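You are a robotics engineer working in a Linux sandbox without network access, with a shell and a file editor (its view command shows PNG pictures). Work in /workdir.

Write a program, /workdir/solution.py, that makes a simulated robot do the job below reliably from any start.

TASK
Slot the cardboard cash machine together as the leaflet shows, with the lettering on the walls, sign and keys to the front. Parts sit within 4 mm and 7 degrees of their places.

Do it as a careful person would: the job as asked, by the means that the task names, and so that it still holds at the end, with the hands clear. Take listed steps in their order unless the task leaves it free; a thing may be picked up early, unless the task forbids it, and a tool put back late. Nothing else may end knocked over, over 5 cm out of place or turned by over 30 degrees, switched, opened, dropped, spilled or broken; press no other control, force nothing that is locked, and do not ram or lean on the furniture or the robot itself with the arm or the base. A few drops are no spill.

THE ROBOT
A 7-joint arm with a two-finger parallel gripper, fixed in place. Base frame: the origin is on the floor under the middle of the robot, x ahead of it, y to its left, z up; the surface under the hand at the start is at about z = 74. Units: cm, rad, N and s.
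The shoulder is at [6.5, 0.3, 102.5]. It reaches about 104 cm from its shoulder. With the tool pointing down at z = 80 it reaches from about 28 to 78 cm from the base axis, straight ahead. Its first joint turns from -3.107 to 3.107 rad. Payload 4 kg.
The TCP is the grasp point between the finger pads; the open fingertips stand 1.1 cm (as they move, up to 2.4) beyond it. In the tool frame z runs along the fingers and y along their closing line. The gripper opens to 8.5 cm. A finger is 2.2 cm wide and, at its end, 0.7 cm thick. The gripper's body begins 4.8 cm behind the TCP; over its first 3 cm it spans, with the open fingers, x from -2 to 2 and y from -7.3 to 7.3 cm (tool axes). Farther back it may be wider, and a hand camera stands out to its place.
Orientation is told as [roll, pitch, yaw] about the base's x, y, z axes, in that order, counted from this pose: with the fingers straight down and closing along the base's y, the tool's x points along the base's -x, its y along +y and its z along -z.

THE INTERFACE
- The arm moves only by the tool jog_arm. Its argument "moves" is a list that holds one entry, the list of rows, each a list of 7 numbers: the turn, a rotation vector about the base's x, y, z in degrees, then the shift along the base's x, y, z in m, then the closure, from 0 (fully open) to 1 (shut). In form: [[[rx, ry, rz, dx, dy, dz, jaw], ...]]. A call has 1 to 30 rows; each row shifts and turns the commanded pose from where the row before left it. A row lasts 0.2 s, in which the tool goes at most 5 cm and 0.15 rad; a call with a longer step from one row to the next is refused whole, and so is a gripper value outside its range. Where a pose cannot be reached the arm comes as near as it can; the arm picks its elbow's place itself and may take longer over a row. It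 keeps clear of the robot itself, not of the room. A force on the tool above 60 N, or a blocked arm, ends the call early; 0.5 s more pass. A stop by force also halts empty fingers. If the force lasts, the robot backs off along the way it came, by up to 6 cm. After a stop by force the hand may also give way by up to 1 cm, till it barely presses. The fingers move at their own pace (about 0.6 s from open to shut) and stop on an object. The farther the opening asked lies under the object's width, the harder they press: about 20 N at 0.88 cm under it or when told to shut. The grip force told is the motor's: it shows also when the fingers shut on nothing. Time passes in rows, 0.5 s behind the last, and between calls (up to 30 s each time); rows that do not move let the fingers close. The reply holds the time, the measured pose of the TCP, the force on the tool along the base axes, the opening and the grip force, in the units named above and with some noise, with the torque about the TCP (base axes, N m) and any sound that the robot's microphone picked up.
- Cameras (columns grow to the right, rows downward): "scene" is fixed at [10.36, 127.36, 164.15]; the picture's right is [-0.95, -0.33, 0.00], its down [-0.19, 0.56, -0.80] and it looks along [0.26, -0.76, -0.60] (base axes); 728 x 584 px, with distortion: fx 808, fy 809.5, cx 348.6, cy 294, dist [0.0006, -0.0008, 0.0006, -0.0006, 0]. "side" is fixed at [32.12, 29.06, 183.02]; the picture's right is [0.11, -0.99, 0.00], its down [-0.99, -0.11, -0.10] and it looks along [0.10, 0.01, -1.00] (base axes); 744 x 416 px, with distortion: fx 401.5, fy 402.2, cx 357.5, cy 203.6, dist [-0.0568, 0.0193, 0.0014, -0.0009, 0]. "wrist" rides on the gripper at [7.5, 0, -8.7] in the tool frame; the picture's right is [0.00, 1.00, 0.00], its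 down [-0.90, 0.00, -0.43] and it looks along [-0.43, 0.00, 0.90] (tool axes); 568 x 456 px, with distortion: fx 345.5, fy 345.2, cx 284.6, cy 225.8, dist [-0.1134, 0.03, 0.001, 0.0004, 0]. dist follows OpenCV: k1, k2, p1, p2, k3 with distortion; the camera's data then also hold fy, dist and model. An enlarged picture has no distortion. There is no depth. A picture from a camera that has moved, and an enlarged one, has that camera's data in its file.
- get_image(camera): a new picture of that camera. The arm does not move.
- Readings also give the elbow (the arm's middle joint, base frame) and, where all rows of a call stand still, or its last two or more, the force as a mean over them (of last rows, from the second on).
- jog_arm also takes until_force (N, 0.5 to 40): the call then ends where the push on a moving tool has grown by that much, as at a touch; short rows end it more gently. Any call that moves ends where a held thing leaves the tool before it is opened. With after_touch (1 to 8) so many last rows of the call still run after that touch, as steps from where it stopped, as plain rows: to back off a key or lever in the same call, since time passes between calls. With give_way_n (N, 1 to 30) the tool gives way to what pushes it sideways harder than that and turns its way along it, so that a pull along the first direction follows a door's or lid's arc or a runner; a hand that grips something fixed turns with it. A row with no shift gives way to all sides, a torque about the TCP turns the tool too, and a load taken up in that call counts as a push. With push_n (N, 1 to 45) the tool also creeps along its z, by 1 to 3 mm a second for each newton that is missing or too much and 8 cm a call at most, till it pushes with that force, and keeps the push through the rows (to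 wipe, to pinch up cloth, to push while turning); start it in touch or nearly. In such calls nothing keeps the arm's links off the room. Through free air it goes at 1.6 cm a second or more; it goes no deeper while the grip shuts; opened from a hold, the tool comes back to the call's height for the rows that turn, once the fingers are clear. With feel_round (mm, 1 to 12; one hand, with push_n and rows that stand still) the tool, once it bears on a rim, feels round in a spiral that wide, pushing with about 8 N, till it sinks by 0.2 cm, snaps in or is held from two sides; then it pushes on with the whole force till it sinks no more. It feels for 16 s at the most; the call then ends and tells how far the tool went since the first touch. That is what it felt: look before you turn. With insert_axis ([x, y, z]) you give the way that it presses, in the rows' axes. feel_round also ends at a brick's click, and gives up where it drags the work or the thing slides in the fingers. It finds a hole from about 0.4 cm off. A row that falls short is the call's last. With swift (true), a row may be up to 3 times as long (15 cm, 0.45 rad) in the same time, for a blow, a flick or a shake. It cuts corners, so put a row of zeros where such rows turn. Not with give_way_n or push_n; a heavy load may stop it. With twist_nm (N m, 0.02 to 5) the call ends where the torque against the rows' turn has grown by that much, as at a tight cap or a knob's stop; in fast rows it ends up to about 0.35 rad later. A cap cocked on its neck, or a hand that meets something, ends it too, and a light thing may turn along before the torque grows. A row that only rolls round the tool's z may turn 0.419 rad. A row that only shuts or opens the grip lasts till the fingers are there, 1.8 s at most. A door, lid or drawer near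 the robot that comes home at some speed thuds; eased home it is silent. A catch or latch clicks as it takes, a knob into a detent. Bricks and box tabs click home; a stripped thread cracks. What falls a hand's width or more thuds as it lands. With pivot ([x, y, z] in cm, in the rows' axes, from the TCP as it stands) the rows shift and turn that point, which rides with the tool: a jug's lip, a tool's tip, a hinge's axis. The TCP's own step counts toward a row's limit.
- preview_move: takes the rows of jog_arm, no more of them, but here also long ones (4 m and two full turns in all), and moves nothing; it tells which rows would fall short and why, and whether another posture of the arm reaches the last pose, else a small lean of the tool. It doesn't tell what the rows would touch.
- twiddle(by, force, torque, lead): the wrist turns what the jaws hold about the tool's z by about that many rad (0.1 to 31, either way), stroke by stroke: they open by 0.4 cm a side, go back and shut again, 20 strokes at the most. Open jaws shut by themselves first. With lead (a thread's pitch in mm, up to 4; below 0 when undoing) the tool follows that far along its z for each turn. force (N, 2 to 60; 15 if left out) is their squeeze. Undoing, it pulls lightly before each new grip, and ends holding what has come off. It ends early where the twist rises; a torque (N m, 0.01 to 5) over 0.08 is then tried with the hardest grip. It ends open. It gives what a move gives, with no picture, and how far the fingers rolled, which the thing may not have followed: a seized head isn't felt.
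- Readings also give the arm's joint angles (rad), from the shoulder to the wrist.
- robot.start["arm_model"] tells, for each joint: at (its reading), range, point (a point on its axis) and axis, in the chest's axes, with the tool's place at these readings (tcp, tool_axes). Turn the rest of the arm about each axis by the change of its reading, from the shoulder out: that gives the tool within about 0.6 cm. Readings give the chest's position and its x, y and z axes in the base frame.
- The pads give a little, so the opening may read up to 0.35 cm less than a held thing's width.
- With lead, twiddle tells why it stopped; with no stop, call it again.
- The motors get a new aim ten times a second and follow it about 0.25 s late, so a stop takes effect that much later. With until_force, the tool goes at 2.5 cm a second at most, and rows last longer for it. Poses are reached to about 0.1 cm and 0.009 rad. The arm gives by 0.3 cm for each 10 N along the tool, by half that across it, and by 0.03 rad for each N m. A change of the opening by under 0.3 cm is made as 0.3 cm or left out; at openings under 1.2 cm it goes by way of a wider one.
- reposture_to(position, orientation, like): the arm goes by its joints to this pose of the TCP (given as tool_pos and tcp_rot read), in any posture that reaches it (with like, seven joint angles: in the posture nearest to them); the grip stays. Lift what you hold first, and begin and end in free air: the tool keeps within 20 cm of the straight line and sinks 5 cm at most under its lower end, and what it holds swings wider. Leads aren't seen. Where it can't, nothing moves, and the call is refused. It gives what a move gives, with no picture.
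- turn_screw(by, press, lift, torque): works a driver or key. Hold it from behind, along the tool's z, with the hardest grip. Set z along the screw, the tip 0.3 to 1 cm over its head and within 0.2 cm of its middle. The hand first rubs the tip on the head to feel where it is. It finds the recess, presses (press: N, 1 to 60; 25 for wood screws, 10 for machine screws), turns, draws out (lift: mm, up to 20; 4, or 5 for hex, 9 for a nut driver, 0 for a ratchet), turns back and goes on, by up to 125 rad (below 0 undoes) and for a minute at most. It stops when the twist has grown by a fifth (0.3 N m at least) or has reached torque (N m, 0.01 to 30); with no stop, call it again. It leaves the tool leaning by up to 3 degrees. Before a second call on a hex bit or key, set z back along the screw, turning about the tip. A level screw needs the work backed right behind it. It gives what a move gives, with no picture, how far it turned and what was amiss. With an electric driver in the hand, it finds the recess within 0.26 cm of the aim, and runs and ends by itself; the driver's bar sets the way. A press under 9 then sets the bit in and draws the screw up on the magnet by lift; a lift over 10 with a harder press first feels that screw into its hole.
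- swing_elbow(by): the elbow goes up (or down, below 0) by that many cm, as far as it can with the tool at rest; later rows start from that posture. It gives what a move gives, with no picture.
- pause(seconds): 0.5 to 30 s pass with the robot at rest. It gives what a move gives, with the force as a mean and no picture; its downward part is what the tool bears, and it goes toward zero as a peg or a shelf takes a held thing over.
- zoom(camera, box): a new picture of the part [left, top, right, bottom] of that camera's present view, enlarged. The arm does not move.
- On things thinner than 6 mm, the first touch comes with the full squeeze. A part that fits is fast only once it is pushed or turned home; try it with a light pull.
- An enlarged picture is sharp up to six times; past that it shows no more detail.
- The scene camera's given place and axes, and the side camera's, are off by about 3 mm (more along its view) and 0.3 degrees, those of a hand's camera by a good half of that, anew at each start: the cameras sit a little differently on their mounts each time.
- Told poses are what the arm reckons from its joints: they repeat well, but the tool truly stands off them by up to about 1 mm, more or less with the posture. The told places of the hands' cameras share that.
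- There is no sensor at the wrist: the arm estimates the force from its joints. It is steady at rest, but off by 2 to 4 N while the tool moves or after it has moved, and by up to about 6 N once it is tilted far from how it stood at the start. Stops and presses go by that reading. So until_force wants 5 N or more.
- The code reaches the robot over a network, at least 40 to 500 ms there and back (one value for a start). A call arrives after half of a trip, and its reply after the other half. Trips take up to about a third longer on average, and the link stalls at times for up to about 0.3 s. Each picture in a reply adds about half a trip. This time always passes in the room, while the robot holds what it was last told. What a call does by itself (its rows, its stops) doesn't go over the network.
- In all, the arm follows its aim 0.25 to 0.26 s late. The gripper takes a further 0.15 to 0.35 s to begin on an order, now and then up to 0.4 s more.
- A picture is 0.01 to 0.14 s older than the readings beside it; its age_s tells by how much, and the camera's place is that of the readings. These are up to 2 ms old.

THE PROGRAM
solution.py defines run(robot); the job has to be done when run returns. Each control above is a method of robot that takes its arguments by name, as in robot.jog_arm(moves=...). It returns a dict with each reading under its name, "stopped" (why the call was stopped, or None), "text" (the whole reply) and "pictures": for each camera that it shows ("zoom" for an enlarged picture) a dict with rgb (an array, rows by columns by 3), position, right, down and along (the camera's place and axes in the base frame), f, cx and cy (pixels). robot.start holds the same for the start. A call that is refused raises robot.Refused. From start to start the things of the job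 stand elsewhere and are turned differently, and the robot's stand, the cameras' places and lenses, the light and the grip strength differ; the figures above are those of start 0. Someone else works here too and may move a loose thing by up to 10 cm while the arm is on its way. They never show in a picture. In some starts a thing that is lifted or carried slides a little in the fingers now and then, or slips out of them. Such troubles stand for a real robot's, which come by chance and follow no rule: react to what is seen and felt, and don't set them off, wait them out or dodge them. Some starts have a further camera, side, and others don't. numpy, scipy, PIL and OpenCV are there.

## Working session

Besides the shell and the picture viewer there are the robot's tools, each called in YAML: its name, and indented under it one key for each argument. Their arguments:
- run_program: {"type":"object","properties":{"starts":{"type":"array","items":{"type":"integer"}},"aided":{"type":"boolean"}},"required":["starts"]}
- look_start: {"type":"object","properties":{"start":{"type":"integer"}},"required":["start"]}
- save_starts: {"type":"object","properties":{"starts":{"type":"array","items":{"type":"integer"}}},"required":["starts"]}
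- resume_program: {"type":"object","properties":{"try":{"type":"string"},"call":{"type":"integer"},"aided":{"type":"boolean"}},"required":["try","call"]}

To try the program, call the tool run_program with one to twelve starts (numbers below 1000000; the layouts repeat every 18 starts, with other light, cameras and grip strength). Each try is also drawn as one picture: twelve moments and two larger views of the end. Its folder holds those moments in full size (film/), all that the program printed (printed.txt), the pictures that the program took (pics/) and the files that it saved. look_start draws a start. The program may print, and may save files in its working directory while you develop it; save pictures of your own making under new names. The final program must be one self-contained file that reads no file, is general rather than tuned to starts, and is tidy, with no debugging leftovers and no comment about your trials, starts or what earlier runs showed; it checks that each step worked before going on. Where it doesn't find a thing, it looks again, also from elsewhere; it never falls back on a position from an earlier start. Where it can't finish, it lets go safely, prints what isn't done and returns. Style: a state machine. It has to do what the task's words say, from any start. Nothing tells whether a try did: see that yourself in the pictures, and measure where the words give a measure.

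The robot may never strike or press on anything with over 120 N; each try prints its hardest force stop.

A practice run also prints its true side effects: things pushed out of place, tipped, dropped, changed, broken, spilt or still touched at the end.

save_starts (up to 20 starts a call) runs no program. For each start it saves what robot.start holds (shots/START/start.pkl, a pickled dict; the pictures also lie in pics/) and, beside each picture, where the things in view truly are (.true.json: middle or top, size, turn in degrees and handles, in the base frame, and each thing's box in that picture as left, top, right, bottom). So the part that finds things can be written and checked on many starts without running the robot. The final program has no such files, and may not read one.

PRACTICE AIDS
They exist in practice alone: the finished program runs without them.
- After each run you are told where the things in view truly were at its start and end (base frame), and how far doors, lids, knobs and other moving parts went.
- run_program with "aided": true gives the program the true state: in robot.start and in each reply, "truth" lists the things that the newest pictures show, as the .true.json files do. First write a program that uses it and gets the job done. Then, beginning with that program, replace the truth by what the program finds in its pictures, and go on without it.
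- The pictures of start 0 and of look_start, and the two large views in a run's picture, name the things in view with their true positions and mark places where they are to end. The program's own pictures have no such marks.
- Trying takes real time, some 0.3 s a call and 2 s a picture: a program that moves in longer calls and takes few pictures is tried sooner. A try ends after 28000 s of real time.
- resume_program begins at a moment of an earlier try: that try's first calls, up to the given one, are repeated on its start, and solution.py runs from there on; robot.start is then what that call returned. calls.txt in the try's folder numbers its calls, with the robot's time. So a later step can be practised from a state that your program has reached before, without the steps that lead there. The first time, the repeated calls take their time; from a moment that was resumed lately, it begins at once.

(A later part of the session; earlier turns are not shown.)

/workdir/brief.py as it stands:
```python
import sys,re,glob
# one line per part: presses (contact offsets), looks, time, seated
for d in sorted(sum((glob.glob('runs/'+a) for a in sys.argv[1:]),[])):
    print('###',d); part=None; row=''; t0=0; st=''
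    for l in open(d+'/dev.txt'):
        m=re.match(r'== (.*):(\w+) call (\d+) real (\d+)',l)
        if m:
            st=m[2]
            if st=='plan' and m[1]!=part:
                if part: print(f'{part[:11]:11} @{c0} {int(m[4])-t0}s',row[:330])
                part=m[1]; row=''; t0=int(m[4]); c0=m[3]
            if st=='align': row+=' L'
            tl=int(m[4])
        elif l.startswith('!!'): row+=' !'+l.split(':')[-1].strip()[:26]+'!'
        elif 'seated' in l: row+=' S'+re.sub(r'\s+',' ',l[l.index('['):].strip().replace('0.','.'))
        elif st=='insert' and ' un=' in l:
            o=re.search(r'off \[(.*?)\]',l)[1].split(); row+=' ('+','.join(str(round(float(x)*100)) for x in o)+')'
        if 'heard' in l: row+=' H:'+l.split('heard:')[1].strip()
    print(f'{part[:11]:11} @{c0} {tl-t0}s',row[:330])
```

```bash
cd /workdir; cat src/e_qgrasp.py; cat build.py; cat hooks.py; cat tail4.py
```

```text
# ----------------------------------------------------------------------------
# Choosing how to hold a part
# ----------------------------------------------------------------------------

STEEPEST = 66
HOVER = 1.2


@lru_cache(None)
def holds(part):
    """Tool poses in the part's frame that pinch it, with their widths and how poorly each one holds."""
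    tools, widths, costs = [], [], []
    for prism, at in part.pinches:
        width = prism.hi - prism.lo
        uv = grid(prism.low + 0.04, prism.high, 0.12, 0)[:, :2]
        uv = uv[prism.encloses(uv)]
        middle = (prism.axes @ apply(inv(at), part.shape.middle))[:2]
        edgewise = width > 3 and np.ptp(uv, axis=0).min() < 0.7
        depths = (0.15, 0.3, 0.45) * int(edgewise) + (0.6, 0.8, 1.05, 1.25, 1.4, 1.8, 2.3, 2.8)
        for angle in np.radians(np.arange(0, 360, 7.5)):
            ahead, aside = np.array([np.cos(angle), np.sin(angle)]), np.array([-np.sin(angle), np.cos(angle)])
            s, t = uv @ ahead, uv @ aside
            z = np.r_[ahead, 0] @ prism.axes
            for offset in (t.min() + t.max()) / 2 + np.arange(-12, 13) * np.clip(np.ptp(t) / 8, 0.4, 0.9):
                strip = np.abs(t - offset) < 1.05
                for depth in depths if strip.any() else ():
                    reach = s[strip].min() + depth
                    patch = uv[strip & (s < reach - 0.1)]
                    if len(patch) < (3 if edgewise else 14) or reach > s[strip].max() + 1.2:
                        continue
                    centre = patch.mean(0)
                    cost = 0.5 / max(norm(patch.std(0)), 0.3 * edgewise) + 0.1 * norm(centre - middle) + 0.12 * width \
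                        + edgewise * (1.5 + 2 * max(0, 0.6 - depth) + max(0, 1 - len(patch) / 14)) \
                        + 0.8 * abs(centre @ aside - offset) \
                        + np.interp(reach - centre @ ahead, (0, 1.1, 1.3, 3.3), (0.5, 0, 0, 0.6))
                    tcp = np.r_[ahead * (reach - tip(width)) + aside * offset, 0] @ prism.axes
                    for y in (prism.axes[2], -prism.axes[2]):
                        toward_camera = (prism.axes @ np.cross(y, z))[:2] @ aside
                        end_unseen = width < 1 and ((t[s < reach + 1] - offset) * toward_camera).max() > 7.7
                        tools.append(at @ pose(tcp, np.c_[np.cross(y, z), y, z]))
                        widths.append(width)
                        costs.append(cost + 0.35 * end_unseen)
    return np.array(tools), np.array(widths), np.array(costs)


class Grasp:
    """tool: the tool's pose in the part's frame. taken, goal: the part's poses when gripped and when let go.

    way: the part's offsets from the goal as it goes in. opening, release: the openings before and after.
    gates: as a part's, if the goal is not its place.
    """

    def __init__(self, tool, width, taken, goal, way, opening, release, cost):
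        self.tool, self.width, self.taken, self.goal, self.way = tool, width, taken, goal, way
        self.opening, self.release, self.cost, self.gates = opening, release, cost, None


def along(way, height):
    """The offset at a height of a way that leads down."""
    return np.r_[[np.interp(height, way[::-1, 2], way[::-1, i]) for i in (0, 1)], height]


def swayed(way, gate, offset, fade):
    """The way, bent so as to meet a gate that is off its place, and back in line so much further down."""
    heights = np.unique([*way[:, 2], gate, gate - fade])[::-1]
    return np.array([along(way, z) + offset * np.clip((z - gate) / fade + 1, 0, z / gate) for z in heights])


def strain(chain, tools):
    """How awkward each tool pose is for the arm: infinite where it cannot be taken."""
    lean = np.degrees(np.arccos((-tools[:, 2, 2]).clip(-1, 1)))
    reach, bend, roll = chain.stretch(tools)
    cost = 0.004 * lean + 0.12 * (reach - 69.5).clip(0) + 0.08 * (30 - reach).clip(0) \
        + 2 * (bend - 1.8).clip(0) + 0.8 * (np.abs(roll) - 2.3).clip(0)
    return np.where((lean < STEEPEST) & (reach > NEAREST) & (reach < FARTHEST) & (bend < 1.98), cost, np.inf)


def room(obstacles, opening, poses):
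    """The least gap, up to 0.5 cm, that the hand leaves at any of the poses."""
    shape, least = hand(round(min(opening, OPEN), 1)), 0.5
    for T in poses:
        least = min(least, obstacles.gap(shape, T, 0.5)) if least > 0.1 else least
    return least


def best_opening(obstacles, tool, width, gaps):
    """The most room that the open hand can have on its way in to a pose, and the opening for it."""
    way = [tool @ pose((0, 0, -back)) for back in (0, 1.5, 3.5)]
    most, opening = max((round(room(obstacles, w, way), 2), -w) for w in np.clip(width + 2 * np.array(gaps), 1.3, OPEN))
    return most, -opening


def choose_grasp(chain, part, here, taken, goals, way, bodies, shunned=()):
    """The best grasp that takes the part from here along a way into one of the goals, or None.

    shunned: the tool's poses on the part in grasps that have failed.
    """
    if not goals:
        return None
    tools, widths, costs = holds(part)
    for failed in shunned:
        costs = costs + 0.5 * ((tools[:, :3, :3] * failed[:3, :3]).sum((1, 2)) > 2.85)
    tips = np.array([np.c_[np.full_like(widths, x), s * (widths / 2 + y), tip(widths) - z, np.ones_like(widths)]
                     for x, y, z in ((0.75, 0.2, 0), (-0.75, 0.2, 0), (1.1, 0.6, 0.4), (-1.1, 0.6, 0.4))
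                     for s in (-1, 1)])
    tips = np.einsum('nij,knj->nki', tools[:, :3], tips)
    bodies = [(shape, shifted(T, -0.07 * Z * (part.shape is CARD and shape is CUTTING_MAT))) for shape, T in bodies]
    others, at_pick, at_taken, *at_goals = (Obstacles([*bodies, *[(part.shape, T)] * (T is not None)])
                                            for T in (None, here, taken, *goals))

    def priced(T, obstacles, lift, costs):
        costs = costs + (strain(chain, T @ tools) + strain(chain, shifted(T @ tools, lift))) / 2
        usable = np.flatnonzero(np.isfinite(costs))
        if len(usable):
            costs[usable[obstacles.gaps(apply(T, tips[usable]), 0.2).min(1) < 0.12]] = np.inf
        return costs

    @lru_cache(None)
    def picking(i):
        if room(at_taken, widths[i] + 0.3, [taken @ tools[i]]) < 0.12:
            return 0, OPEN
        return best_opening(at_pick, taken @ tools[i], widths[i], (0.3, 0.5, 0.75, 1.1))

    def placing(g, i):
        tool = goals[g] @ tools[i]
        held = room(others, widths[i], [shifted(tool, along(way, z)) for z in np.arange(0, way[0, 2] + 1, 2.0)])
        if held < 0.12:
            return 0, OPEN
        most, opening = best_opening(at_goals[g], tool, widths[i], (0.3, 0.55))
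        return min(most, held), opening

    def hidden(g, i):
        hover = shifted(goals[g], way[0] + HOVER * Z)
        points, eye = apply(hover, thinned(part.shape.edges[:, 0], 30)), apply(hover @ tools[i], EYE)
        return np.any([shape.blocks(T, points, eye) for shape, T in bodies], 0).mean()

    costs = priced(taken, at_taken, 2.5 * Z, costs)
    table = np.array([priced(T, at, way[0] + HOVER * Z, costs + 0.3 * (1 + (T @ tools)[:, 2, 2]))
                      for T, at in zip(goals, at_goals)])
    best = None
    for flat in np.argsort(table, axis=None)[:min(np.isfinite(table).sum(), 1500)]:
        g, i = np.unravel_index(flat, table.shape)
        if best and table[g, i] > best.cost - 0.05:
            break
        first, opening = picking(i)
        last, release = placing(g, i) if first >= 0.12 else (0, OPEN)
        cost = table[g, i] + 1.5 * sum(max(0, min(0.45, (OPEN - widths[i]) / 2) - r) for r in (first, last))
        cost += 2 * hidden(g, i) if last >= 0.12 else np.inf
        if cost < (best.cost if best else np.inf):
            best = Grasp(tools[i], widths[i], taken, goals[g], way, opening, release, cost)
    return best


def choose_drag(chain, part, here, bodies, tried):
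    """A touch of the shut fingers on top of a part, with a way to draw it into the open. None if there is none."""
    points = apply(here, np.vstack([part.shape.edges[:, 0], part.shape.skin[0][:, 0]]))
    others, standing, middle = Obstacles(bodies), Obstacles(bodies[2:]), apply(here, part.shape.middle)
    ways = sorted((4 * turn(Z, a)[:, 0] for a in range(0, 360, 40)), key=lambda d: -standing.gaps(points + d, 3).mean())
    for way in ways[tried:]:
        for spot in np.linspace(middle, points[np.argmax(points @ way)], 4)[:3]:
            spot[2] = points[norm((points - spot)[:, :2], axis=1) < 1.1, 2].max() + tip(0)
            tools = np.array([pose(spot, turn(Z, a) @ DOWN) for a in range(0, 360, 30)])
            costs = strain(chain, tools) + strain(chain, shifted(tools, way))
            for tool in tools[np.argsort(costs)[:np.isfinite(costs).sum()]]:
                if room(others, 0, [shifted(tool, share * way) for share in (0, 0.3, 0.6, 1)]) > 0.15:
                    return Grasp(inv(here) @ tool, 0, here, shifted(here, way), way, 0, 0, 0)
    return None


def tipped(chain, part, here):
    """The pose of a standing panel when it leans a little toward the robot, as its rails allow."""
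    normal = part.shape.prisms[0].axes[2]
    toward = normal * np.sign(normal @ apply(inv(here), chain.shoulder))
    foot = pose((0, 0, part.shape.low[2] + 0.4))
    return here @ foot @ pose(R=turn(np.cross(Z, toward), 2.5)) @ inv(foot)
import glob,sys,pickle,base64
# build.py            -> final;  build.py dev [upto=N] [limit=S] [from=RUN:label[:nth]]
src=''.join(open(f).read() for f in sorted(glob.glob('/workdir/src/[a-y]_*.py')))
if sys.argv[1:2]==['dev']:
    o={}
    for a in sys.argv[2:]:
        k,v=a.split('=')
        if k=='from':
            run,label,*n=v.split('/'); L=pickle.load(open(glob.glob(f'/workdir/runs/{run}')[0]+'/log.pkl','rb'))
            call,label,data=[s for s in L['states'] if s[1]==label][int(n[0]) if n else 0]
            o.update(state=base64.b64encode(data).decode(),at=label.split(':')[1],call=call); print('resume',run,'call',call)
        elif k=='tail': o['tail']=v
        else: o[k]=int(v)
    src+='\n\nOPTIONS='+repr(o)+'\n'+open('/workdir/hooks.py').read()+(open(o['tail']).read() if 'tail' in o else '')
else: src+=open('/workdir/src/z_run.py').read()
open('/workdir/solution.py','w').write(src)
compile(src,'solution.py','exec'); print(len(src.splitlines()),'lines')
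import resource,pickle,time,io,base64,zlib,traceback,builtins
np.set_printoptions(precision=2,suppress=True,linewidth=200,floatmode='fixed')
def show(T):
    d=unstep(T); return np.r_[d[:3],np.degrees(d[3:])]
LOG=dict(calls=0,views=[],fits=[],label='',t0=time.time(),states=[],sim=0,brief=[])
_f=open('dev.txt','w',buffering=1)
def log(*a): builtins.print(*a,file=_f)
def print(*a): builtins.print(*a); log('!!',*a)
JOB=[None]
def hook(robot):
    def wrap(name):
        f=getattr(robot,name)
        def g(**k):
            t=time.time(); LOG['calls']+=name!='preview_move' or COUNT_PREVIEW
            try: r=f(**k)
            except robot.Refused as e: log('   REFUSED',name,e); raise
            if 'tool_pos' in r:
                LOG['sim']=r['t']; j=JOB[0]; off=''
                if j is not None and j.held is not None and j.goal is not None:
                    j.arm.note(r); off=f"off {j.bench.kit[:3,:3].T@j.offset()} rot {np.degrees(j.bench.kit[:3,:3].T@Rotation.from_matrix((j.arm.tool@j.held@inv(j.goal))[:3,:3]).as_rotvec())}"
                log(f"   {LOG['calls']} {name[:3]}",len(k['moves'][0]) if 'moves' in k else '',*[f'{x[:2]}={k[x]}' for x in k if x not in('moves','position','orientation','like')],'t',r['t'],off or r['tool_pos'],'F',r['contact_force'],'w',r['gripper_width'],r['grip_force'],*(('q',np.round(r['joint angles'],1).tolist()) if len(k.get('moves',[[0]*9])[0])>8 and 'until_force' not in k else ()),f'{time.time()-t:.0f}s',(r['stopped'] or '')[:48],*[f'{x}:{r[x]}' for x in r if x not in KEYS0 and not x.startswith('stopped')])
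            elif name=='preview_move' and 'fall' in r['text']: log('   preview',len(k['moves'][0]),r['text'][:300])
            return r
        setattr(robot,name,g)
    for n in ('jog_arm','reposture_to','preview_move','zoom','get_image','swing_elbow','pause'): wrap(n)
COUNT_PREVIEW=True
KEYS0={'stopped','text','t','tool_pos','tcp_rot','contact_force','torque','gripper_width','grip_force','joint angles','elbow','chest position','chest axes','pictures',"joints allow a turn about the tool's z of",'mean force','hardest press of base, trunk or arm so far','stops so far'}

Fit.matches=[]
_peaks=Edges.peaks
def peaks(self,*a):
    self.last=_peaks(self,*a); return self.last
Edges.peaks=peaks
_settle=Fit.settle
def settle(self,sets,*a):
    r=_settle(self,sets,*a); self.matches=[(s.view,s.points,s.pixels+s.normals*s.last[0][:,None],s.normals,s.last[1]) for s in sets]; return r
Fit.settle=settle
_look=Eyes.look
def look(self,name,points=None):
    v=_look(self,name,points); v.call=LOG['calls']
    LOG['views'].append(dict(call=v.call,name=name,T=v.T,tool=self.arm.tool,width=self.arm.width,joints=self.arm.joints,label=LOG['label'])); return v
Eyes.look=look
SHAPES={id(v):k for k,v in list(globals().items()) if isinstance(v,Shape)}
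_fit=Fit.__init__
def fit(self,shape,guess,basis,views,*a,**k):
    _fit(self,shape,guess,basis,views,*a,**k)
    if 'seed' not in k: tell(self,shape,guess,basis,views)
_best=Fit.best
def best(*a):
    f=_best(*a); tell(f,*a[:4]); return f
Fit.best=best
def tell(self,shape,guess,basis,views):
    n=SHAPES.get(id(shape),'group'); calls=[getattr(v,'call',0) for v in views]
    if not LOG.get('quiet'):
        log('     fit',n,calls,show(inv(guess)@self.T),f'{self.support:.2f}/{self.merit:.2f}',self.count,'sd',norm(self.doubt[:3],axis=1))
        LOG['fits'].append(dict(name=n,guess=guess,basis=basis,T=self.T,calls=calls,viewT=[v.T for v in views],label=LOG['label'],support=self.support,matches=[(getattr(m[0],'call',0),m[0].project(apply(self.T,m[1])).astype(np.float32),m[4].astype(np.float32)) for m in self.matches]))
Fit.__init__=fit
def quiet(name,tell=None):
    f=globals()[name]
    def g(*a,**k):
        LOG['quiet']=True; t=time.time()
        try: r=f(*a,**k)
        finally: LOG['quiet']=False
        if tell: log('    ',name,tell(r,*a),f'{time.time()-t:.0f}s')
        return r
    globals()[name]=g
quiet('find_kit'); _seek=Bench.seek; _adopt=Bench.adopt
def seek(self,part,views):
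    LOG['quiet']=True; LOG['tf']=time.time(); LOG['conv']=[]; LOG['nv']=len(views)
    try: return _seek(self,part,views)
    finally: LOG['quiet']=False
def adopt(self,part,found,least):
    _adopt(self,part,found,least)
    log('     find',part.name,LOG['nv'],show(self.at[part]) if part in self.at else None,[(round(c,2),*(inv(self.kit)@T)[:3,3].round(1).tolist()) for c,T in sorted(LOG['conv'],key=lambda x:-x[0])[:3]],f"{time.time()-LOG['tf']:.0f}s")
Bench.seek,Bench.adopt=seek,adopt
_conv=conviction
def conviction(shape,fit,clues):
    r=float(_conv(shape,fit,clues)); LOG['conv'].append((r,fit.T)); return r
_sway=Bench.sway
def sway(self,*a):
    r=_sway(self,*a); log('     sway',r,np.degrees([self.at[w][1,2] for w in self.swaying()])); return r
Bench.sway=sway
quiet('choose_grasp',lambda g,*a:g and f"c{g.cost:.2f} w{g.width} o{g.opening:.1f} r{g.release:.1f} tcp{g.tool[:3,3]} z{g.tool[:3,2]} cam{g.tool[:3,0]}")
_like=likeness
def likeness(shape,fit,tints):
    r=_like(shape,fit,tints)
    if not LOG.get('quiet'): log(f'     like {r:.2f}')
    return r
class P(pickle.Pickler):
    def persistent_id(self,o):
        if isinstance(o,Part): return ('part',o.name)
        if o is JOB[0].robot: return ('robot',0)
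        if isinstance(o,(Obstacles,Shape)): return ('none',0)
        if isinstance(o,np.ndarray):
            if o.size>20000: return ('none',0)
            for p in PARTS:
                if o is p.rack: return ('rack',p.name)
        if isinstance(o,type) and globals().get(o.__name__) is o and o.__name__ in('Job','Arm','Eyes','Pilot','Bench','Chain','View','Grasp','Hunt'): return ('class',o.__name__)
def snapshot(j):
    b=io.BytesIO(); P(b,protocol=2).dump(j); return zlib.compress(b.getvalue())
def restore(data,robot):
    PART={p.name:p for p in PARTS}
    class U(pickle.Unpickler):
        def persistent_load(self,i): return {'part':lambda:PART[i[1]],'robot':lambda:robot,'none':lambda:None,'rack':lambda:PART[i[1]].rack,'class':lambda:globals()[i[1]]}[i[0]]()
    return U(io.BytesIO(zlib.decompress(data))).load()
class Halt(BaseException): pass
def trace(name):
    f=getattr(Job,name)
    def g(self):
        JOB[0]=self; LOG['label']=f'{self.part.name if self.part else ""}:{name}'
        if name=='choose' and len(self.bench.fitted)>=LOG.get('upto',99): raise Halt
        if time.time()-LOG['t0']>LOG.get('limit',1e9): raise Halt
        log(f"== {LOG['label']} call {LOG['calls']} real {time.time()-LOG['t0']:.0f}"+f' mem {resource.getrusage(0).ru_maxrss//1024}'*(name=='choose'))
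        try: LOG['states'].append((LOG['calls'],LOG['label'],snapshot(self)))
        except Exception as e: log('snapshot failed',e)
        if name=='choose': dump()
        try: r=f(self)
        except Exception as e:
            if not isinstance(e,Setback): log(traceback.format_exc()[-900:])
            raise
        if name=='verify' and self.part in self.bench.at: log('     seated',self.part.name,show(inv(self.part.place)@self.bench.at[self.part]))
        return r
    setattr(Job,name,g)
for n in [n for n in 'survey choose scan plan approach drag grip carry align align_again insert release verify recover finish set_down put_back inspect abandon'.split() if hasattr(Job,n)]: trace(n)
def dump(**k): pickle.dump({**LOG,**k},open('log.pkl','wb'))
def run(robot):
    hook(robot); LOG.update(OPTIONS)
    if 'state' in OPTIONS:
        j=restore(base64.b64decode(OPTIONS['state']),robot); state=getattr(j,OPTIONS['at']); LOG['calls']=OPTIONS['call']; LOG['state']=None
    else: j=Job(robot); state=j.survey
    JOB[0]=j; j.__dict__.setdefault('drags',Counter())
    try: j.run(state)
    except Halt: pass
    except Exception: print(traceback.format_exc()[-900:])
    finally: dump(kit=j.bench.kit,mounts=j.eyes.mounts)
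    builtins.print('fitted',len(j.bench.fitted),'sim',LOG['sim'],'real',round(time.time()-LOG['t0']))
PATIENCE=OPTIONS.get('patience',3)

T2=dict(plan=None,armed=None,dropped=set(),failed=set())
def scenario(self):
    if T2['plan'] is None:
        rng=T2['rng']=np.random.default_rng(int(abs(self.bench.kit[:2,3]).sum()*1e5)%100000)
        names=[p.name for p in PARTS if p.name!='back wall']
        w=np.array([{'card':2.5,'roof':2,'motor':1.5,'key block':2,'money':1.5,'deck':1.5,'sign':1.3}.get(n,.7) for n in names])
        T2['plan']=[str(n) for n in rng.choice(names,OPTIONS.get('drops',6),replace=False,p=w/w.sum())]
        T2['drag']=[n for n in T2['plan'] if rng.random()<OPTIONS.get('drag',0)/100]
        print('scenario',T2['plan'],'drag',T2['drag'])
    return T2['plan']
Bench.missing=lambda self:[p for p in PARTS if p not in self.at and p not in T2['failed']]
def choose(self):
    scenario(self)
    for p in PARTS:
        if self.setbacks[p]>=PATIENCE and p not in T2['failed'] or any(h in [f.name for f in T2['failed']] for h in p.hosts):
            if p not in T2['failed']: print('GIVEN UP',p.name)
            T2['failed'].add(p)
    left=[p for p in PARTS if p not in self.bench.fitted and p not in T2['failed']]
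    if not left: return self.finish if self.inspected else self.inspect
    self.part,self.grasp=left[0],None
    return self.scan if self.bench.missing() else self.plan
Job.choose=choose; trace('choose')
_carry=Job.carry; _move=Arm.move
def carry(self):
    if self.part.name in scenario(self) and self.part not in T2['dropped']:
        T2['dropped'].add(self.part); T2['armed']=min(.99,T2['rng'].uniform(.05,1.25))
    return _carry(self)
def move(self,*poses,stride=4.6,**o):
    if T2['armed'] and len(poses)>3:
        rows=self.rows(poses,stride,.145); k=int(T2['armed']*len(rows)); log('   DROP at',round(T2['armed'],2)); T2['armed']=None
        rows=[list(r) for r in rows[:k+1]]
        for r in rows[-2:]: r[6]=max(0,1-(self.width+1.2)/8.55)
        while len(rows)>30: self.robot.jog_arm(moves=[rows[:20]]); rows=rows[20:]
        self.robot.jog_arm(moves=[rows]); self.note(self.robot.pause(seconds=1)); self.squeeze=0
        return False
    return _move(self,*poses,stride=stride,**o)
Job.carry=carry; Arm.move=move
_fitting,_regrasp=Job.fitting,Job.regrasp
def forced(self): return self.part in T2['dropped'] and self.part.name in T2['drag'] and not self.drags[self.part] and self.setbacks[self.part]<3
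Job.fitting=lambda self,*h:None if forced(self) else _fitting(self,*h)
Job.regrasp=lambda self,*h:None if forced(self) else _regrasp(self,*h)
quiet('choose_drag',lambda g,*a:g and f"way {g.way} tcp{g.tool[:3,3]}")
```

```bash
cd /workdir; sed -n 290,550p src/g_job.py; cat src/z_run.py
```

```text
        return expit((play - np.abs(np.subtract.outer(aims, self.PLACES))) / 0.025)

    def aim(self):
        along_x, along_y = (self.chances(self.PLACES, p) for p in self.play)
        i, j = np.unravel_index((along_x @ self.odds @ along_y.T).argmax(), self.odds.shape)
        return np.array([self.PLACES[i], self.PLACES[j], 0])

    def caught(self, at, height):
        """Learn from a try that ended at a height: it passed the gates above, and not the next one."""
        for gate, play in sorted(self.gates.items(), reverse=True):
            passed = gate > height + 0.8
            chance = np.outer(*(self.chances(at[i], play[i] * (2 if passed else 1)) for i in (0, 1)))
            if not passed:
                self.odds *= 1 - 0.9 * chance
                break
            self.odds *= 0.2 + chance
            del self.gates[gate]


# ----------------------------------------------------------------------------
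# The job, as a state machine: each state does one step and names the next
# ----------------------------------------------------------------------------

PATIENCE = 10
BRUSHING = 0.25  # The slack with which the fingertips may brush the ground.
SLIDING = np.array([1, 0, 1, 0, 1, 0])


class Job:
    """The states, and what they share.

    gripped: the tool's pose when it took the part. held: the part's pose in the tool's frame.
    goal, way: where the part is to go, and how, as last seen.
    """

    def __init__(self, robot):
        self.robot, self.arm = robot, Arm(robot)
        self.eyes, self.pilot = Eyes(robot, self.arm), Pilot(self.arm)
        self.bench = Bench(self.arm, self.eyes)
        self.part = self.grasp = self.gripped = self.held = self.goal = self.way = self.hunt = None
        self.setbacks, self.drags, self.shunned = Counter(), Counter(), defaultdict(list)
        self.looks, self.inspected = 0, True

    def run(self, state):
        while state:
            try:
                state = state()
            except (Setback, self.robot.Refused, ValueError, LookupError, cv2.error) as trouble:
                print(f'{self.part.name if self.part else "survey"}: {trouble}')
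                self.setbacks[self.part] += 1
                hopeless = self.setbacks[self.part] >= PATIENCE + 4
                state = None if state == self.abandon else self.abandon if hopeless else self.recover

    @property
    def staging(self):
        """Whether the part is to be set down elsewhere than in its place."""
        return self.grasp.gates is not None

    @property
    def gates(self):
        return self.grasp.gates or self.part.gates

    def seated(self):
        """Whether the part sits well. A side wall has to stand straight, for the cross walls to meet it."""
        at = self.bench.at[self.part]
        lean = abs(np.degrees(at[1, 2])) / 1.6 * (self.part.shape is SIDE)
        return max(misplaced(self.part, at), lean) < 0.8 + 0.05 * self.setbacks[self.part]

    # Moving

    def vantage(self, point, distance, heading=180):
        """A pose for looking at a point of the kit."""
        kit = self.bench.kit
        ahead = np.degrees(np.arctan2(kit[1, 0], kit[0, 0]))
        return self.pilot.vantage(apply(kit, point), distance, ahead + heading, self.eyes.on_hand)

    def holding(self):
        return self.held is not None and self.arm.squeeze > 2 and self.arm.width > 0.12

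    def check_hold(self):
        if not self.holding():
            raise Setback('it has slipped out of the fingers')

    def sag(self):
        """How much lower the held part could come to hang without leaving the fingers."""
        top = apply(self.arm.tool @ self.held, self.part.shape.corners)[:, 2].max()
        return 1 + max(1, top - apply(self.arm.tool, (0, 0, tip(self.grasp.width)))[2])

    def fly(self, goal, opening=OPEN, then=()):
        if self.held is None:
            self.arm.set_jaw(opening)
            movers, sag = [(hand(round(opening, 1)), np.eye(4))], 0
        else:
            movers, sag = [(hand(self.grasp.width), np.eye(4)), (self.part.shape, self.held)], self.sag()
        arrived = self.pilot.fly(goal, Obstacles(self.bench.bodies()), movers, sag, then)
        if self.held is not None:
            self.check_hold()
        if not arrived:
            raise Setback('the arm was stopped on its way')

    def lower(self):
        """Go straight down until the held part bears on something."""
        self.arm.move(shifted(self.arm.tool, (SURFACE - self.arm.tool[2, 3]) * Z), stride=0.4, until_force=6)

    def backed_off(self, tool, T):
        """The tool's pose drawn back until its fingers are clear of the part at the pose T."""
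        part = Obstacles([(self.part.shape, T)])
        poses = [tool @ pose((0, 0, -back)) for back in np.arange(1.0, 10, 0.5)]
        return next((P for P in poses if room(part, 0, [P]) >= 0.5), poses[-1]) @ pose((0, 0, -1.2))

    def set_out(self):
        self.goal, self.way, self.hunt, self.looks = self.grasp.goal, self.grasp.way, Hunt(self.gates), 0

    def way_out(self):
        """The direction in which the held part left where it was."""
        up = self.grasp.taken[:3, 2]
        return up if up[2] > 0.975 else Z

    def offset(self):
        """Where the held part's foot is, counted from its goal."""
        foot = self.part.shape.foot(self.goal)
        return apply(self.arm.tool @ self.held, foot) - apply(self.goal, foot)

    def astray(self):
        """How far the held part's foot is beside its way."""
        return self.offset() - along(self.way, self.offset()[2])

    def engaged(self):
        """Whether the held part is so far into its seat that drawing it out might lift its neighbours."""
        return not self.staging and self.offset()[2] < max(self.part.gates) - 0.8 and norm(self.astray()) < 0.7

    def passable(self):
        """Whether the arm can take the part along its way as it now sits in the fingers."""
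        tools = [shifted(self.goal @ inv(self.held), d) for d in (self.way[0] + 0.5 * Z, *self.way)]
        return self.arm.reaches(tools) and room(Obstacles(self.bench.bodies()), self.grasp.width, tools[::-1]) > -0.05

    def steer(self, offsets, square=False, wobble=0.0, **options):
        """Take the held part's foot through offsets from its goal.

        square: also turn the part as it is to sit. wobble: twist it to and fro by so many degrees on the way.
        """
        R, foot = (self.goal if square else self.arm.tool @ self.held)[:3, :3], self.part.shape.foot(self.goal)
        twists = wobble * np.sin(np.linspace(0, 2 * np.pi, len(offsets)))
        poses = [pose(apply(self.goal, foot) + d, turn(Z, a) @ R) @ pose(-foot) for d, a in zip(offsets, twists)]
        free = self.arm.move(*(poses @ inv(self.held)), **options)
        self.check_hold()
        return free

    # Finding the work

    def survey(self):
        """Find the kit, and learn how the cameras truly sit."""
        bench, eyes = self.bench, self.eyes
        scene = eyes.look('scene') if self.setbacks else eyes.lenses['scene']
        fit = find_kit(scene)
        if fit.support < 0.6:
            raise Setback('the kit is not to be seen')
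        bench.kit = pose(np.r_[fit.T[:2, 3], SURFACE - TABLE], turn(Z, np.degrees(unstep(fit.T)[5])))
        if self.arm.overturned() or abs(self.arm.joints[2]) > 0.9:
            self.arm.reposture(self.vantage((-8, -15, 0), 40))
        sightings, pads = [], []
        for heading in (-90, 90, 180):
            self.fly(self.vantage((0, 0, 0), 27, heading))
            view = eyes.look('wrist', apply(bench.kit, BASE.corners))
            sightings.append((view, Fit(BASE, bench.kit, spread(0.6, 0.7), [view], most=500)))
        for prism in PADS.prisms:
            view = eyes.look('wrist', apply(self.arm.tool, Shape(prism).corners))
            view.hand = []
            basis = spread(0.3, 0.3, pivot=eyes.on_hand[:3, 3])
            pads.append((view, Fit(PADS, self.arm.tool, basis, [view]), self.arm.tool))
        if min(fit.support for _, fit in sightings) < 0.6:
            raise Setback('the base is not clearly seen')
        bench.kit, eyes.mounts['wrist'] = calibrate(sightings, bench.kit, pads)
        bench.set_scene_camera([scene])
        return self.choose

    def choose(self):
        """Take up the next part of the leaflet."""
        left = [p for p in PARTS if p not in self.bench.fitted]
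        if not left:
            return self.finish if self.inspected else self.inspect
        self.part, self.grasp = left[0], None
        if self.setbacks[self.part] >= PATIENCE:
            return self.finish
        return self.scan if self.bench.missing() else self.plan

    def scan(self):
        """Look for the missing parts: round where they last were, then along the table, ever further afield."""
        bench, views, found = self.bench, [], defaultdict(list)
        sweeps = [(site + np.array([-8 * Y, -9 * X, 8 * Y]), 33) for p in bench.missing() for site in bench.sites(p)]
        sweeps += [(np.linspace((x, first, MAT), (x, last, MAT), count), distance) for x, first, last, count, distance
                   in ((-18, -42, 8, 5, 31), (-4, -48, 42, 6, 44), (-26, -48, 42, 6, 44))]
        while sweeps and bench.missing():
            (stops, distance), views = sweeps.pop(0), views[-7:]
            if apply(inv(bench.kit), self.arm.tool[:3, 3])[1] > stops[:, 1].mean():
                stops = stops[::-1]
            for i, stop in enumerate(stops):
                self.fly(self.vantage(stop, distance))
                views.append(self.eyes.look('wrist'))
                if i in (0, len(stops) - 1):
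                    far = [stops[k] + (*uv, 0) for k in (len(stops) // 2, -1 - i) for uv in rect(0, 0, 18, 10)]
                    views.append(self.eyes.look('scene', apply(bench.kit, far)))
            for part in bench.missing():
                found[part] += bench.seek(part, views)
                bench.adopt(part, found[part], SURE if sweeps else SURE - 0.17 - 0.05 * min(self.setbacks[part], 4))
        if self.part in bench.missing():
            raise Setback('it is nowhere to be seen')
        return self.plan

    def inspect(self):
        """Look the machine over: what has been knocked out of its place has to be fitted again."""
        bench, views, fitted = self.bench, [], set(self.bench.fitted)
        corners = np.vstack([apply(T, shape.corners) for shape, T in bench.bodies(*(set(PARTS) - fitted))[3:]])
        for heading in (-90, 90, 180):
            self.fly(self.vantage((0, 0, 6), 36, heading))
            views.append(self.eyes.look('wrist', corners))
        bench.review([*views, self.eyes.look('scene', corners)])
        for part in fitted - bench.fitted:
            print(f'{part.name}: it is no longer in its place')
            self.setbacks[part] += 1
        self.inspected = True
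        return self.choose

    # Taking a part

    def plan(self):
        """Choose a grasp that serves at the part's place too; else one to set it down anew; else a way to drag it."""
        part, bench = self.part, self.bench
        if bench.fitted and not self.inspected:
            return self.inspect
        if self.seated():
            return self.verify
        here = bench.kit @ bench.at[part]
        self.grasp = self.fitting(here)
        if self.grasp is None:
            self.setbacks[part] += 1
            self.grasp = self.regrasp(here) or self.fitting(here, BRUSHING) or self.regrasp(here, BRUSHING) \
                or choose_drag(self.arm.chain, part, here, bench.bodies(part), self.drags[part])
        if self.grasp is None:
            bench.doubt(part)
            raise Setback('there is no way to take hold of it')
        return self.approach

    def fitting(self, here, slack=0.0):
        """The best grasp that takes the part from a pose into its place, or None."""
        part, kit, chain = self.part, self.bench.kit, self.arm.chain
        places, bodies = [kit @ part.place @ twin for twin in part.twins], self.bench.bodies(part, slack=slack)
        takes = [here] + [tipped(chain, part, here)] * (in_rack(part, inv(kit) @ here) and part.shape in (SIDE, BACK))
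        best, least = None, np.inf
        for extra, (way, taken) in enumerate((w, t) for w in part.ways for t in takes):
            grasp = choose_grasp(chain, part, here, taken, places, way @ kit[:3, :3].T, bodies, self.shunned[part])
            if grasp and grasp.cost + 0.3 * extra < least:
                best, least = grasp, grasp.cost + 0.3 * extra
            if least < 1.7:
                break
        return best

    def regrasp(self, here, slack=0.0):
        """A grasp that sets the part down to be fitted from there, if need be by further stages, or None."""
        part, bodies, stages = self.part, self.bench.bodies(self.part, slack=slack), list(self.bench.stages(self.part))



def run(robot):
    job = Job(robot)
    job.run(job.survey)
    left = [part.name for part in PARTS if part not in job.bench.fitted]
    print('Not fitted: ' + ', '.join(left) if left else 'The cash machine is together.')
```

```bash
cd /workdir; cat t68.py; cat t66.py; cat t67.py; cat sub.py; python brief.py '036*' | cut -c1-260 | head -70
```

```text
from replay import *
L=pickle.load(open('runs/036_start148/log.pkl','rb'))
for call,label,data in L['states']:
    if label=='sign:plan' and call in (477,494):
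        j=restore(data); b=j.bench; part=j.part; here=b.kit@b.at[part]
        print(call,b.at[part].round(3),j.setbacks[part],len(j.shunned[part]))
        for i,(Ts,g) in enumerate(b.stages(part)):
            print(i,len(Ts),[fmt((inv(b.kit)@T)[:3,3]) for T in Ts[:1]],[bool(j.fitting(T)) for T in Ts[:8]],
              [ (lambda g:g and round(g.cost,2))(choose_grasp(j.arm.chain,part,here,here,[T],np.outer((max(g),0),Z),b.bodies(part))) for T in Ts[:8]])
from replay import *
import time,resource
run,name=sys.argv[1:3]
for j in moments(run,'scan',[name],first=True):
    b,part=j.bench,j.part
    if part in b.at: continue
    found=[]; views=[]; allv=list(j.views)
    for n in [5]*len(b.sites(part))+[7,8,8]:
        if not allv or part in b.at: break
        views=views[-7:]+allv[:n]; allv=allv[n:]; t=time.time()
        new=b.seek(part,views); found+=new
        b.adopt(part,found,SURE if allv else 0.7)
        print(run,name,len(views),fmt(show(b.at[part])) if part in b.at else None,[(round(float(c),2),fmt((inv(b.kit)@T)[:3,3])) for c,T in sorted(new,key=lambda x:-x[0])[:3]],f'{time.time()-t:.0f}s mem',resource.getrusage(0).ru_maxrss//1024,flush=True)
from replay import *
import time
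for j in moments('035_start147','scan',['card'],first=True):
    b,part=j.bench,j.part; views=j.views[:5]; shape=part.shape
    clues=[Clues(v,b.kit,b.bodies()) for v in views]
    def rep(tag,f):
        m=sorted(round(float(c.match(shape,f.T[None],c.tint,True)[0]),2) for c in clues); o=sorted(round(float(c.outline(shape,f.T[None],1)[0]),2) for c in clues)
        print(tag,f'sup {f.support:.2f} mer {f.merit:.2f} n {f.count} conv {conviction(shape,f,clues):.2f}',fmt(show(inv(b.kit)@f.T)),m,o)
    for h in (0,4.4,6.2):
        for s,d in ((0.3,6),(0.5,10)):
            t=time.time()
            f=Fit.best(shape,b.kit@shifted(part.place,h*Z),spread(s,d),views,b.bodies()); f=Fit.best(shape,f.T,spread(0.15,3),views,b.bodies()); rep(f'{h} {s} {time.time()-t:.0f}s',f)
    rep('ghost',Fit.best(shape,b.kit@step(np.r_[1.93,-13.82,2.52,np.radians([-6.63,-20.09,-169.68])]),spread(0.1,2),views,b.bodies()))
def sub(p,*pairs):
    s=open(p).read()
    for a,b in pairs:
        assert s.count(a)==1,(p,a,s.count(a)); s=s.replace(a,b)
    open(p,'w').write(s)
def cut(p,a,b,new):
    s=open(p).read(); i=s.index(a); j=s.index(b,i+1) if b else len(s)
    open(p,'w').write(s[:i]+new+s[j:])
### runs/036_start148
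battery     @29 73s  L (-1,2,115) (4,-4,51) (-3,3,-7) S[ .02 .07 -.06 -.06 .03 -.19]
motor       @50 48s  L (-2,4,106) (6,-1,6) S[ .09 -.02 -.01 -.11 .19 -.47]
receipt rol @70 68s  L (0,1,445) (-3,4,10) (7,2,-5) S[ .05 -.02 -.07 .30 -.03 .80]
card sleeve @93 49s  L (-3,5,110) (-6,0,-7) S[ .05 -.04 -.07 .35 .34 -179.94]
right beare @115 48s  L (-8,2,165) (5,2,5) S[ .09 -.02 .03 .12 -.30 -.15]
left bearer @135 56s  L (2,2,162) (-5,6,5) S[ .04 .01 .05 .41 -.37 -.34]
back roller @155 51s  L (-4,-3,239) (3,11,-4) S[ .09 .09 -.02 .33 .01 .07]
front rolle @177 49s  L (-10,-4,235) (5,7,5) S[ .07 .10 -.04 .25 .23 -.02]
money       @199 48s  L (-2,-7,118) (-6,7,-6) S[ .11 .11 .03 -.15 -.10 .09]
right side  @219 95s  L (-12,8,165) (-2,1,96) (-1,-6,9) S[-.04 -.11 .10 -.02 -.00 .16]
left side w @241 82s  L (-2,-7,166) (2,3,92) (-1,-1,-5) S[-.06 -.07 .04 -.02 -.03 .00]
front wall  @263 75s  L (-3,-4,650) (-2,-1,167) (2,0,4) S[ .05 -.06 .09 -.08 .18 -.04]
back wall   @285 80s  L (10,-5,1452) (-4,-7,967) (0,-3,369) (-1,-1,4) S[-.01 .04 .03 -.05 -.01 .08]
screen      @307 69s  L (-7,-4,844) (5,6,354) (-3,-2,5) S[ .04 -.03 .09 -.26 .64 -.17]
deck        @328 57s  L (2,2,145) (1,7,-11) S[ .01 .03 .01 -.08 -.31 .06]
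card        @348 62s  L (-6,2,662) (3,-2,172) (1,5,19) (2,5,18) S[ .04 .03 .02 -.05 -.36 -.10]
key block   @371 52s  L (-3,3,69) (5,5,-1) S[ .09 -.04 -.03 .01 -.18 .36]
roof        @391 154s  !it has slipped out of the ! L (0,-6,141) (2,2,-1) S[ .09 .07 .10 -.05 -.35 .09]
sign        @444 1677s  !it has slipped out of the ! L (2,6,163) (2,-7,3) !!! GIVEN UP sign!
### runs/036_start149
battery     @29 91s  L (4,1,105) (3,-5,-12) S[ -.03 -.03 -.14 .17 .41 -179.09]
motor       @49 336s  L (5,-1,163) (2,5,5) L (-8,2,167) (9,0,0) L !it has slid too far in the! L (-4,-3,146) (5,6,7) L (2,-5,105) (-3,17,60) (6,-6,4) S[ .03 -.05 .02 .40 1.04 .15]
receipt rol @144 66s  L (5,0,450) (-3,8,19) (4,-1,4) S[ .03 .00 -.06 -.22 .19 59.94]
card sleeve @165 66s  L (1,5,109) (4,-4,1) S[ .02 -.04 -.02 -.48 -.07 .19]
right beare @187 54s  L (1,-1,157) (5,2,0) S[ .04 -.02 .02 .14 -.36 -.19]
left bearer @207 57s  L (8,2,158) (4,4,6) S[ .02 -.02 -.03 -.31 -.49 -.28]
back roller @227 45s  L (7,1,240) (0,2,-3) S[ .01 .04 -.01 .43 .11 .45]
front rolle @247 48s  L (1,10,241) (-1,2,5) S[ .05 -.01 -.04 .33 .22 .10]
money       @269 51s  L (-8,5,116) (11,6,-8) S[ .22 -.00 .03 -.28 -.13 179.74]
right side  @289 78s  L (-3,-5,154) (5,2,6) S[-.02 -.04 .08 .07 -.06 .20]
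left side w @309 89s  L (-3,-2,155) (3,0,100) (3,-9,4) S[-.05 -.01 .07 -.13 .01 .58]
front wall  @331 67s  L (5,13,646) (-5,1,159) (3,7,-6) S[ .02 .08 -.04 -.43 .22 .24]
back wall   @353 83s  L (15,3,1444) (-6,-4,1452) (3,4,966) (-4,5,365) (5,-8,3) S[-.10 -.14 -.02 -.39 .40 .14]
screen      @376 67s  L (-1,3,839) (2,6,344) (4,-2,1) S[-.02 -.03 .01 -.21 .70 -.04]
deck        @397 220s  !it has slipped out of the ! L (5,2,147) (0,0,-2) S[-.03 .02 .04 -.10 -.31 -.44]
card        @456 116s  L (5,3,661) (1,-8,599) (3,0,18) (5,2,2) S[-.01 .06 -.01 .30 -.55 -.55]
key block   @479 257s  !it has slipped out of the ! L (0,-2,69) (4,4,-4) S[ .08 .02 -.02 .12 -.00 -.09]
roof        @531 64s  L (-2,1,143) (11,0,-2) S[ .04 .03 .02 .07 -.58 .29]
sign        @551 98s  L (2,-3,154) (4,5,-3) S[ .05 .16 -.13 -.46 .58 -.14]
### runs/036_start150
battery     @28 114s  L (-5,1,103) (1,1,50) (5,4,57) (-4,-5,55) L (-7,3,107) (-5,0,-7) S[ .01 .01 -.13 .69 -.69 .90]
motor       @56 185s  !it has slipped out of the ! L (3,0,100) (3,3,2) S[ .02 .01 .00 .55 -.12 .21]
receipt rol @114 62s  L (6,-6,453) (-4,3,11) (2,5,-2) S[ .04 .02 -.01 .01 -.01 59.89]
card sleeve @135 64s  L (1,8,109) (-5,1,6) S[ .02 .00 .00 .45 -.58 -.15]
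right beare @157 54s  L (-5,7,158) (1,-3,7) S[ .09 -.04 .03 .10 -.35 -.26]
left bearer @177 87s  L (0,1,160) (-3,0,7) S[ .05 -.03 .05 -.07 -.36 -.59]
back roller @199 59s  L (-1,0,246) (1,9,12) S[ .05 .04 .03 .41 -.26 .04]
front rolle @222 205s  !it has slipped out of the ! L (5,-2,242) (2,7,-3) S[ .06 .01 -.05 -.07 -.19 .03]
money       @276 54s  L (-3,8,127) (13,3,-4) S[ .05 -.01 .06 .36 .27 -18.00]
right side  @296 74s  L (-1,14,165) (-8,0,11) S[-.02 -.05 .09 -.40 -.02 .08]
left side w @316 101s  L (9,10,163) (-2,-13,117) (-2,-7,92) (4,-9,3) S[-.09 -.03 .04 -.16 .05 .04]
front wall  @340 71s  L (-3,-1,645) (3,10,175) (3,3,-4) S[ .06 -.07 .03 -.07 .03 -.02]
back wall   @362 81s  L (6,-10,1449) (-2,-2,967) (0,6,367) (6,-5,5) S[-.06 -.18 .13 -.02 .03 .38]
screen      @384 79s  L (3,-2,841) (1,3,350) (3,1,14) S[ .04 .09 .02 -.06 .45 -.06]
deck        @405 73s  L (0,2,140) (-5,4,-9) S[-.03 .05 .03 -.09 -.28 -.46]
card        @425 81s  L (-4,0,677) (0,0,192) (-1,2,19) (5,7,19) S[-.10 .02 .04 -1.91 .22 -.00]
key block   @447 74s  L (-1,-8,70) (1,8,-3) S[ .00 .10 -.08 .13 -.06 -.53]
roof        @467 71s  L (-5,2,144) (6,-2,1) S[ .06 -.02 .01 .16 -.32 .25]
sign        @487 111s  L (-2,-2,162) (4,-1,2) S[ .02 -.01 -.02 -.37 .32 .46]
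### runs/036_start151
battery     @29 69s  L (3,4,105) (-2,1,-1) S[ .00 -.01 -.08 .31 -1.07 179.20]
motor       @49 48s  L (1,8,108) (4,0,1) S[ .02 .00 -.05 .70 .23 -.15]
receipt rol @69 60s  L (5,5,445) (6,-2,23) (-5,4,-7) S[ -.01 -.10 -.17 .30 .13 12.11]
card sleeve @92 83s  L (-2,7,111) (6,-1,65) (-5,2,68) (-3,-3,68) L (4,16,102) (2,1,5) S[ .02 -.02 .03 -.12 -.58 -.19]
right beare @122 66s  L (-2,4,162) (4,0,118) (6,4,3) S[ .07 -.01 .01 .34 .25 -.19]
left bearer @145 63s  L (4,9,165) (-1,3,5) S[ .02 -.04 .05 .06 -.20 -.67]
back roller @165 50s  L (2,0,242) (0,1,239) (2,0,-7) S[ .02 .04 -.03 .26 -.40 .41]
front rolle @186 56s  L (-2,7,233) (2,7,-1) S[ .05 .08 -.04 .11 -.09 .17]
money       @208 51s  L (-3,-1,121) (10,2,-11) S[ .09 .00 .04 -.13 -.39 .32]Exception ignored on flushing sys.stdout:
BrokenPipeError: [Errno 32] Broken pipe
```

```bash
cd /workdir; export OMP_NUM_THREADS=1; time python t68.py 2>&1 | cut -c1-250; cat replay.py; grep -n "sign" -i src/b_parts.py
```

```text
477 [[ 0.     0.014  1.     7.069]
 [ 0.    -1.     0.014  0.015]
 [ 1.    -0.     0.    15.025]
 [ 0.     0.     0.     1.   ]] 1 0
0 2 ['[-6.10 19.00  0.47]'] [True, True] [None, None]
1 4 ['[-6.10 19.00  2.70]'] [False, False, False, True] [None, None, np.float64(5.95), None]
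2 8 ['[-16.30 -19.90 -1.50]'] [False, False, False, False, False, False, False, False] [None, None, None, None, None, None, None, None]
3 8 ['[-16.30 -19.90 -1.50]'] [False, False, False, False, False, False, False, False] [np.float64(6.22), np.float64(6.22), None, None, np.float64(6.22), np.float64(6.22), np.float64(6.22), np.float64(6.76)]
494 [[ -0.      0.707   0.707 -16.279]
 [  0.     -0.707   0.707 -19.972]
 [  1.      0.      0.     -1.5  ]
 [  0.      0.      0.      1.   ]] 2 0
0 2 ['[-6.10 19.00  0.47]'] [True, True] [None, None]
1 4 ['[-6.10 19.00  2.70]'] [False, False, False, True] [None, None, None, None]
2 8 ['[-16.30 -19.90 -1.50]'] [False, False, False, False, False, False, False, False] [None, None, None, None, None, None, None, None]
3 8 ['[-16.30 -19.90 -1.50]'] [False, False, False, False, False, False, False, False] [None, None, None, None, None, None, None, None]
from dev import *
import io,zlib,sys
def restore(data):
    class U(pickle.Unpickler):
        def persistent_load(self,i): return {'part':lambda:PART[i[1]],'robot':lambda:None,'none':lambda:None,'rack':lambda:PART[i[1]].rack,'class':lambda:globals()[i[1]]}[i[0]]()
    j=U(io.BytesIO(zlib.decompress(data))).load(); b=j.bench
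    if not hasattr(b,'leads'):
        b.fitted=set(b.fitted); b.leads=defaultdict(list,{p:v[::-1] if isinstance(v,list) else [v] for p,v in b.lost.items()}); b.doubted=defaultdict(list)
        j.shunned=defaultdict(list); j.setbacks=Counter(); j.inspected=True; j.__dict__.pop('staging')
        if j.grasp: j.grasp.gates=None; j.way=j.grasp.way
    return j
def moments(run,state,parts=None,first=False):
    """job at the beginning of each such state, with eyes that give the recorded views"""
    d='runs/'+run; L=pickle.load(open(d+'/log.pkl','rb'))
    files=sorted(f for f in glob.glob(d+'/pics/*.png') if not os.path.basename(f).startswith('000')); files.sort(key=lambda f:int(os.path.basename(f).split('_')[0]))
    S=L['states']; done=set()
    for k,(call,label,data) in enumerate(S):
        name,st=label.split(':')
        if st!=state or (parts and not any(p in name if p!='card' else p==name for p in parts)) or (first and label in done): continue
        done.add(label)
        end=S[k+1][0] if k+1<len(S) else 1e9
        ms=[(f,m) for f,m in zip(files,L['views']) if call<m['call']<=end]
        if not ms: continue
        j=restore(data); j.views=[]; j.call=call; j.run_name=run
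        for f,m in ms:
            v=View(picture(f)); v.T=m['T'].copy(); v.name=m['name']; v.call=m['call']; v.file=f
            v.hand=[(hand(round(m['width'],1),m['name']!='wrist'),m['tool'])]+(j.arm.chain.limbs(m['joints']) if m['name']!='wrist' else [])
            j.views.append(v)
        m=ms[0][1]; j.arm.tool,j.arm.width,j.arm.joints=m['tool'],m['width'],m['joints']
        j.eyes.look=lambda name,points=None,j=j: next(v for v in j.views if v.name==name)
        j.old=[f for f in L['fits'] if f['calls'] and call<f['calls'][0]<=end]
        yield j
def fmt(a): return '['+' '.join(f'{x:5.2f}' for x in a)+']'
13:    w, flare = width / 2, edge + 0.5 * np.sign(end - edge)
20:    w, cut = width / 2, end - 0.4 * np.sign(end - edge)
82:SIGN = Shape(Prism('x', -BOARD, BOARD, [(4.5, -1.12), *tab(0, -1.12, -2.27, 4), (-4.5, -1.12),
85:PANELS = (BEARER, SIDE, FRONT, BACK, SCREEN, CARD, SIGN)
186:    Part('sign', SIGN, (4.8, 0, 15.72), {1.15: (0.13, 0.2)}, ('roof',), (-6.1, 19, MAT + 2.27),
real	0m18.804s
user	0m18.475s
sys	0m0.307s
```

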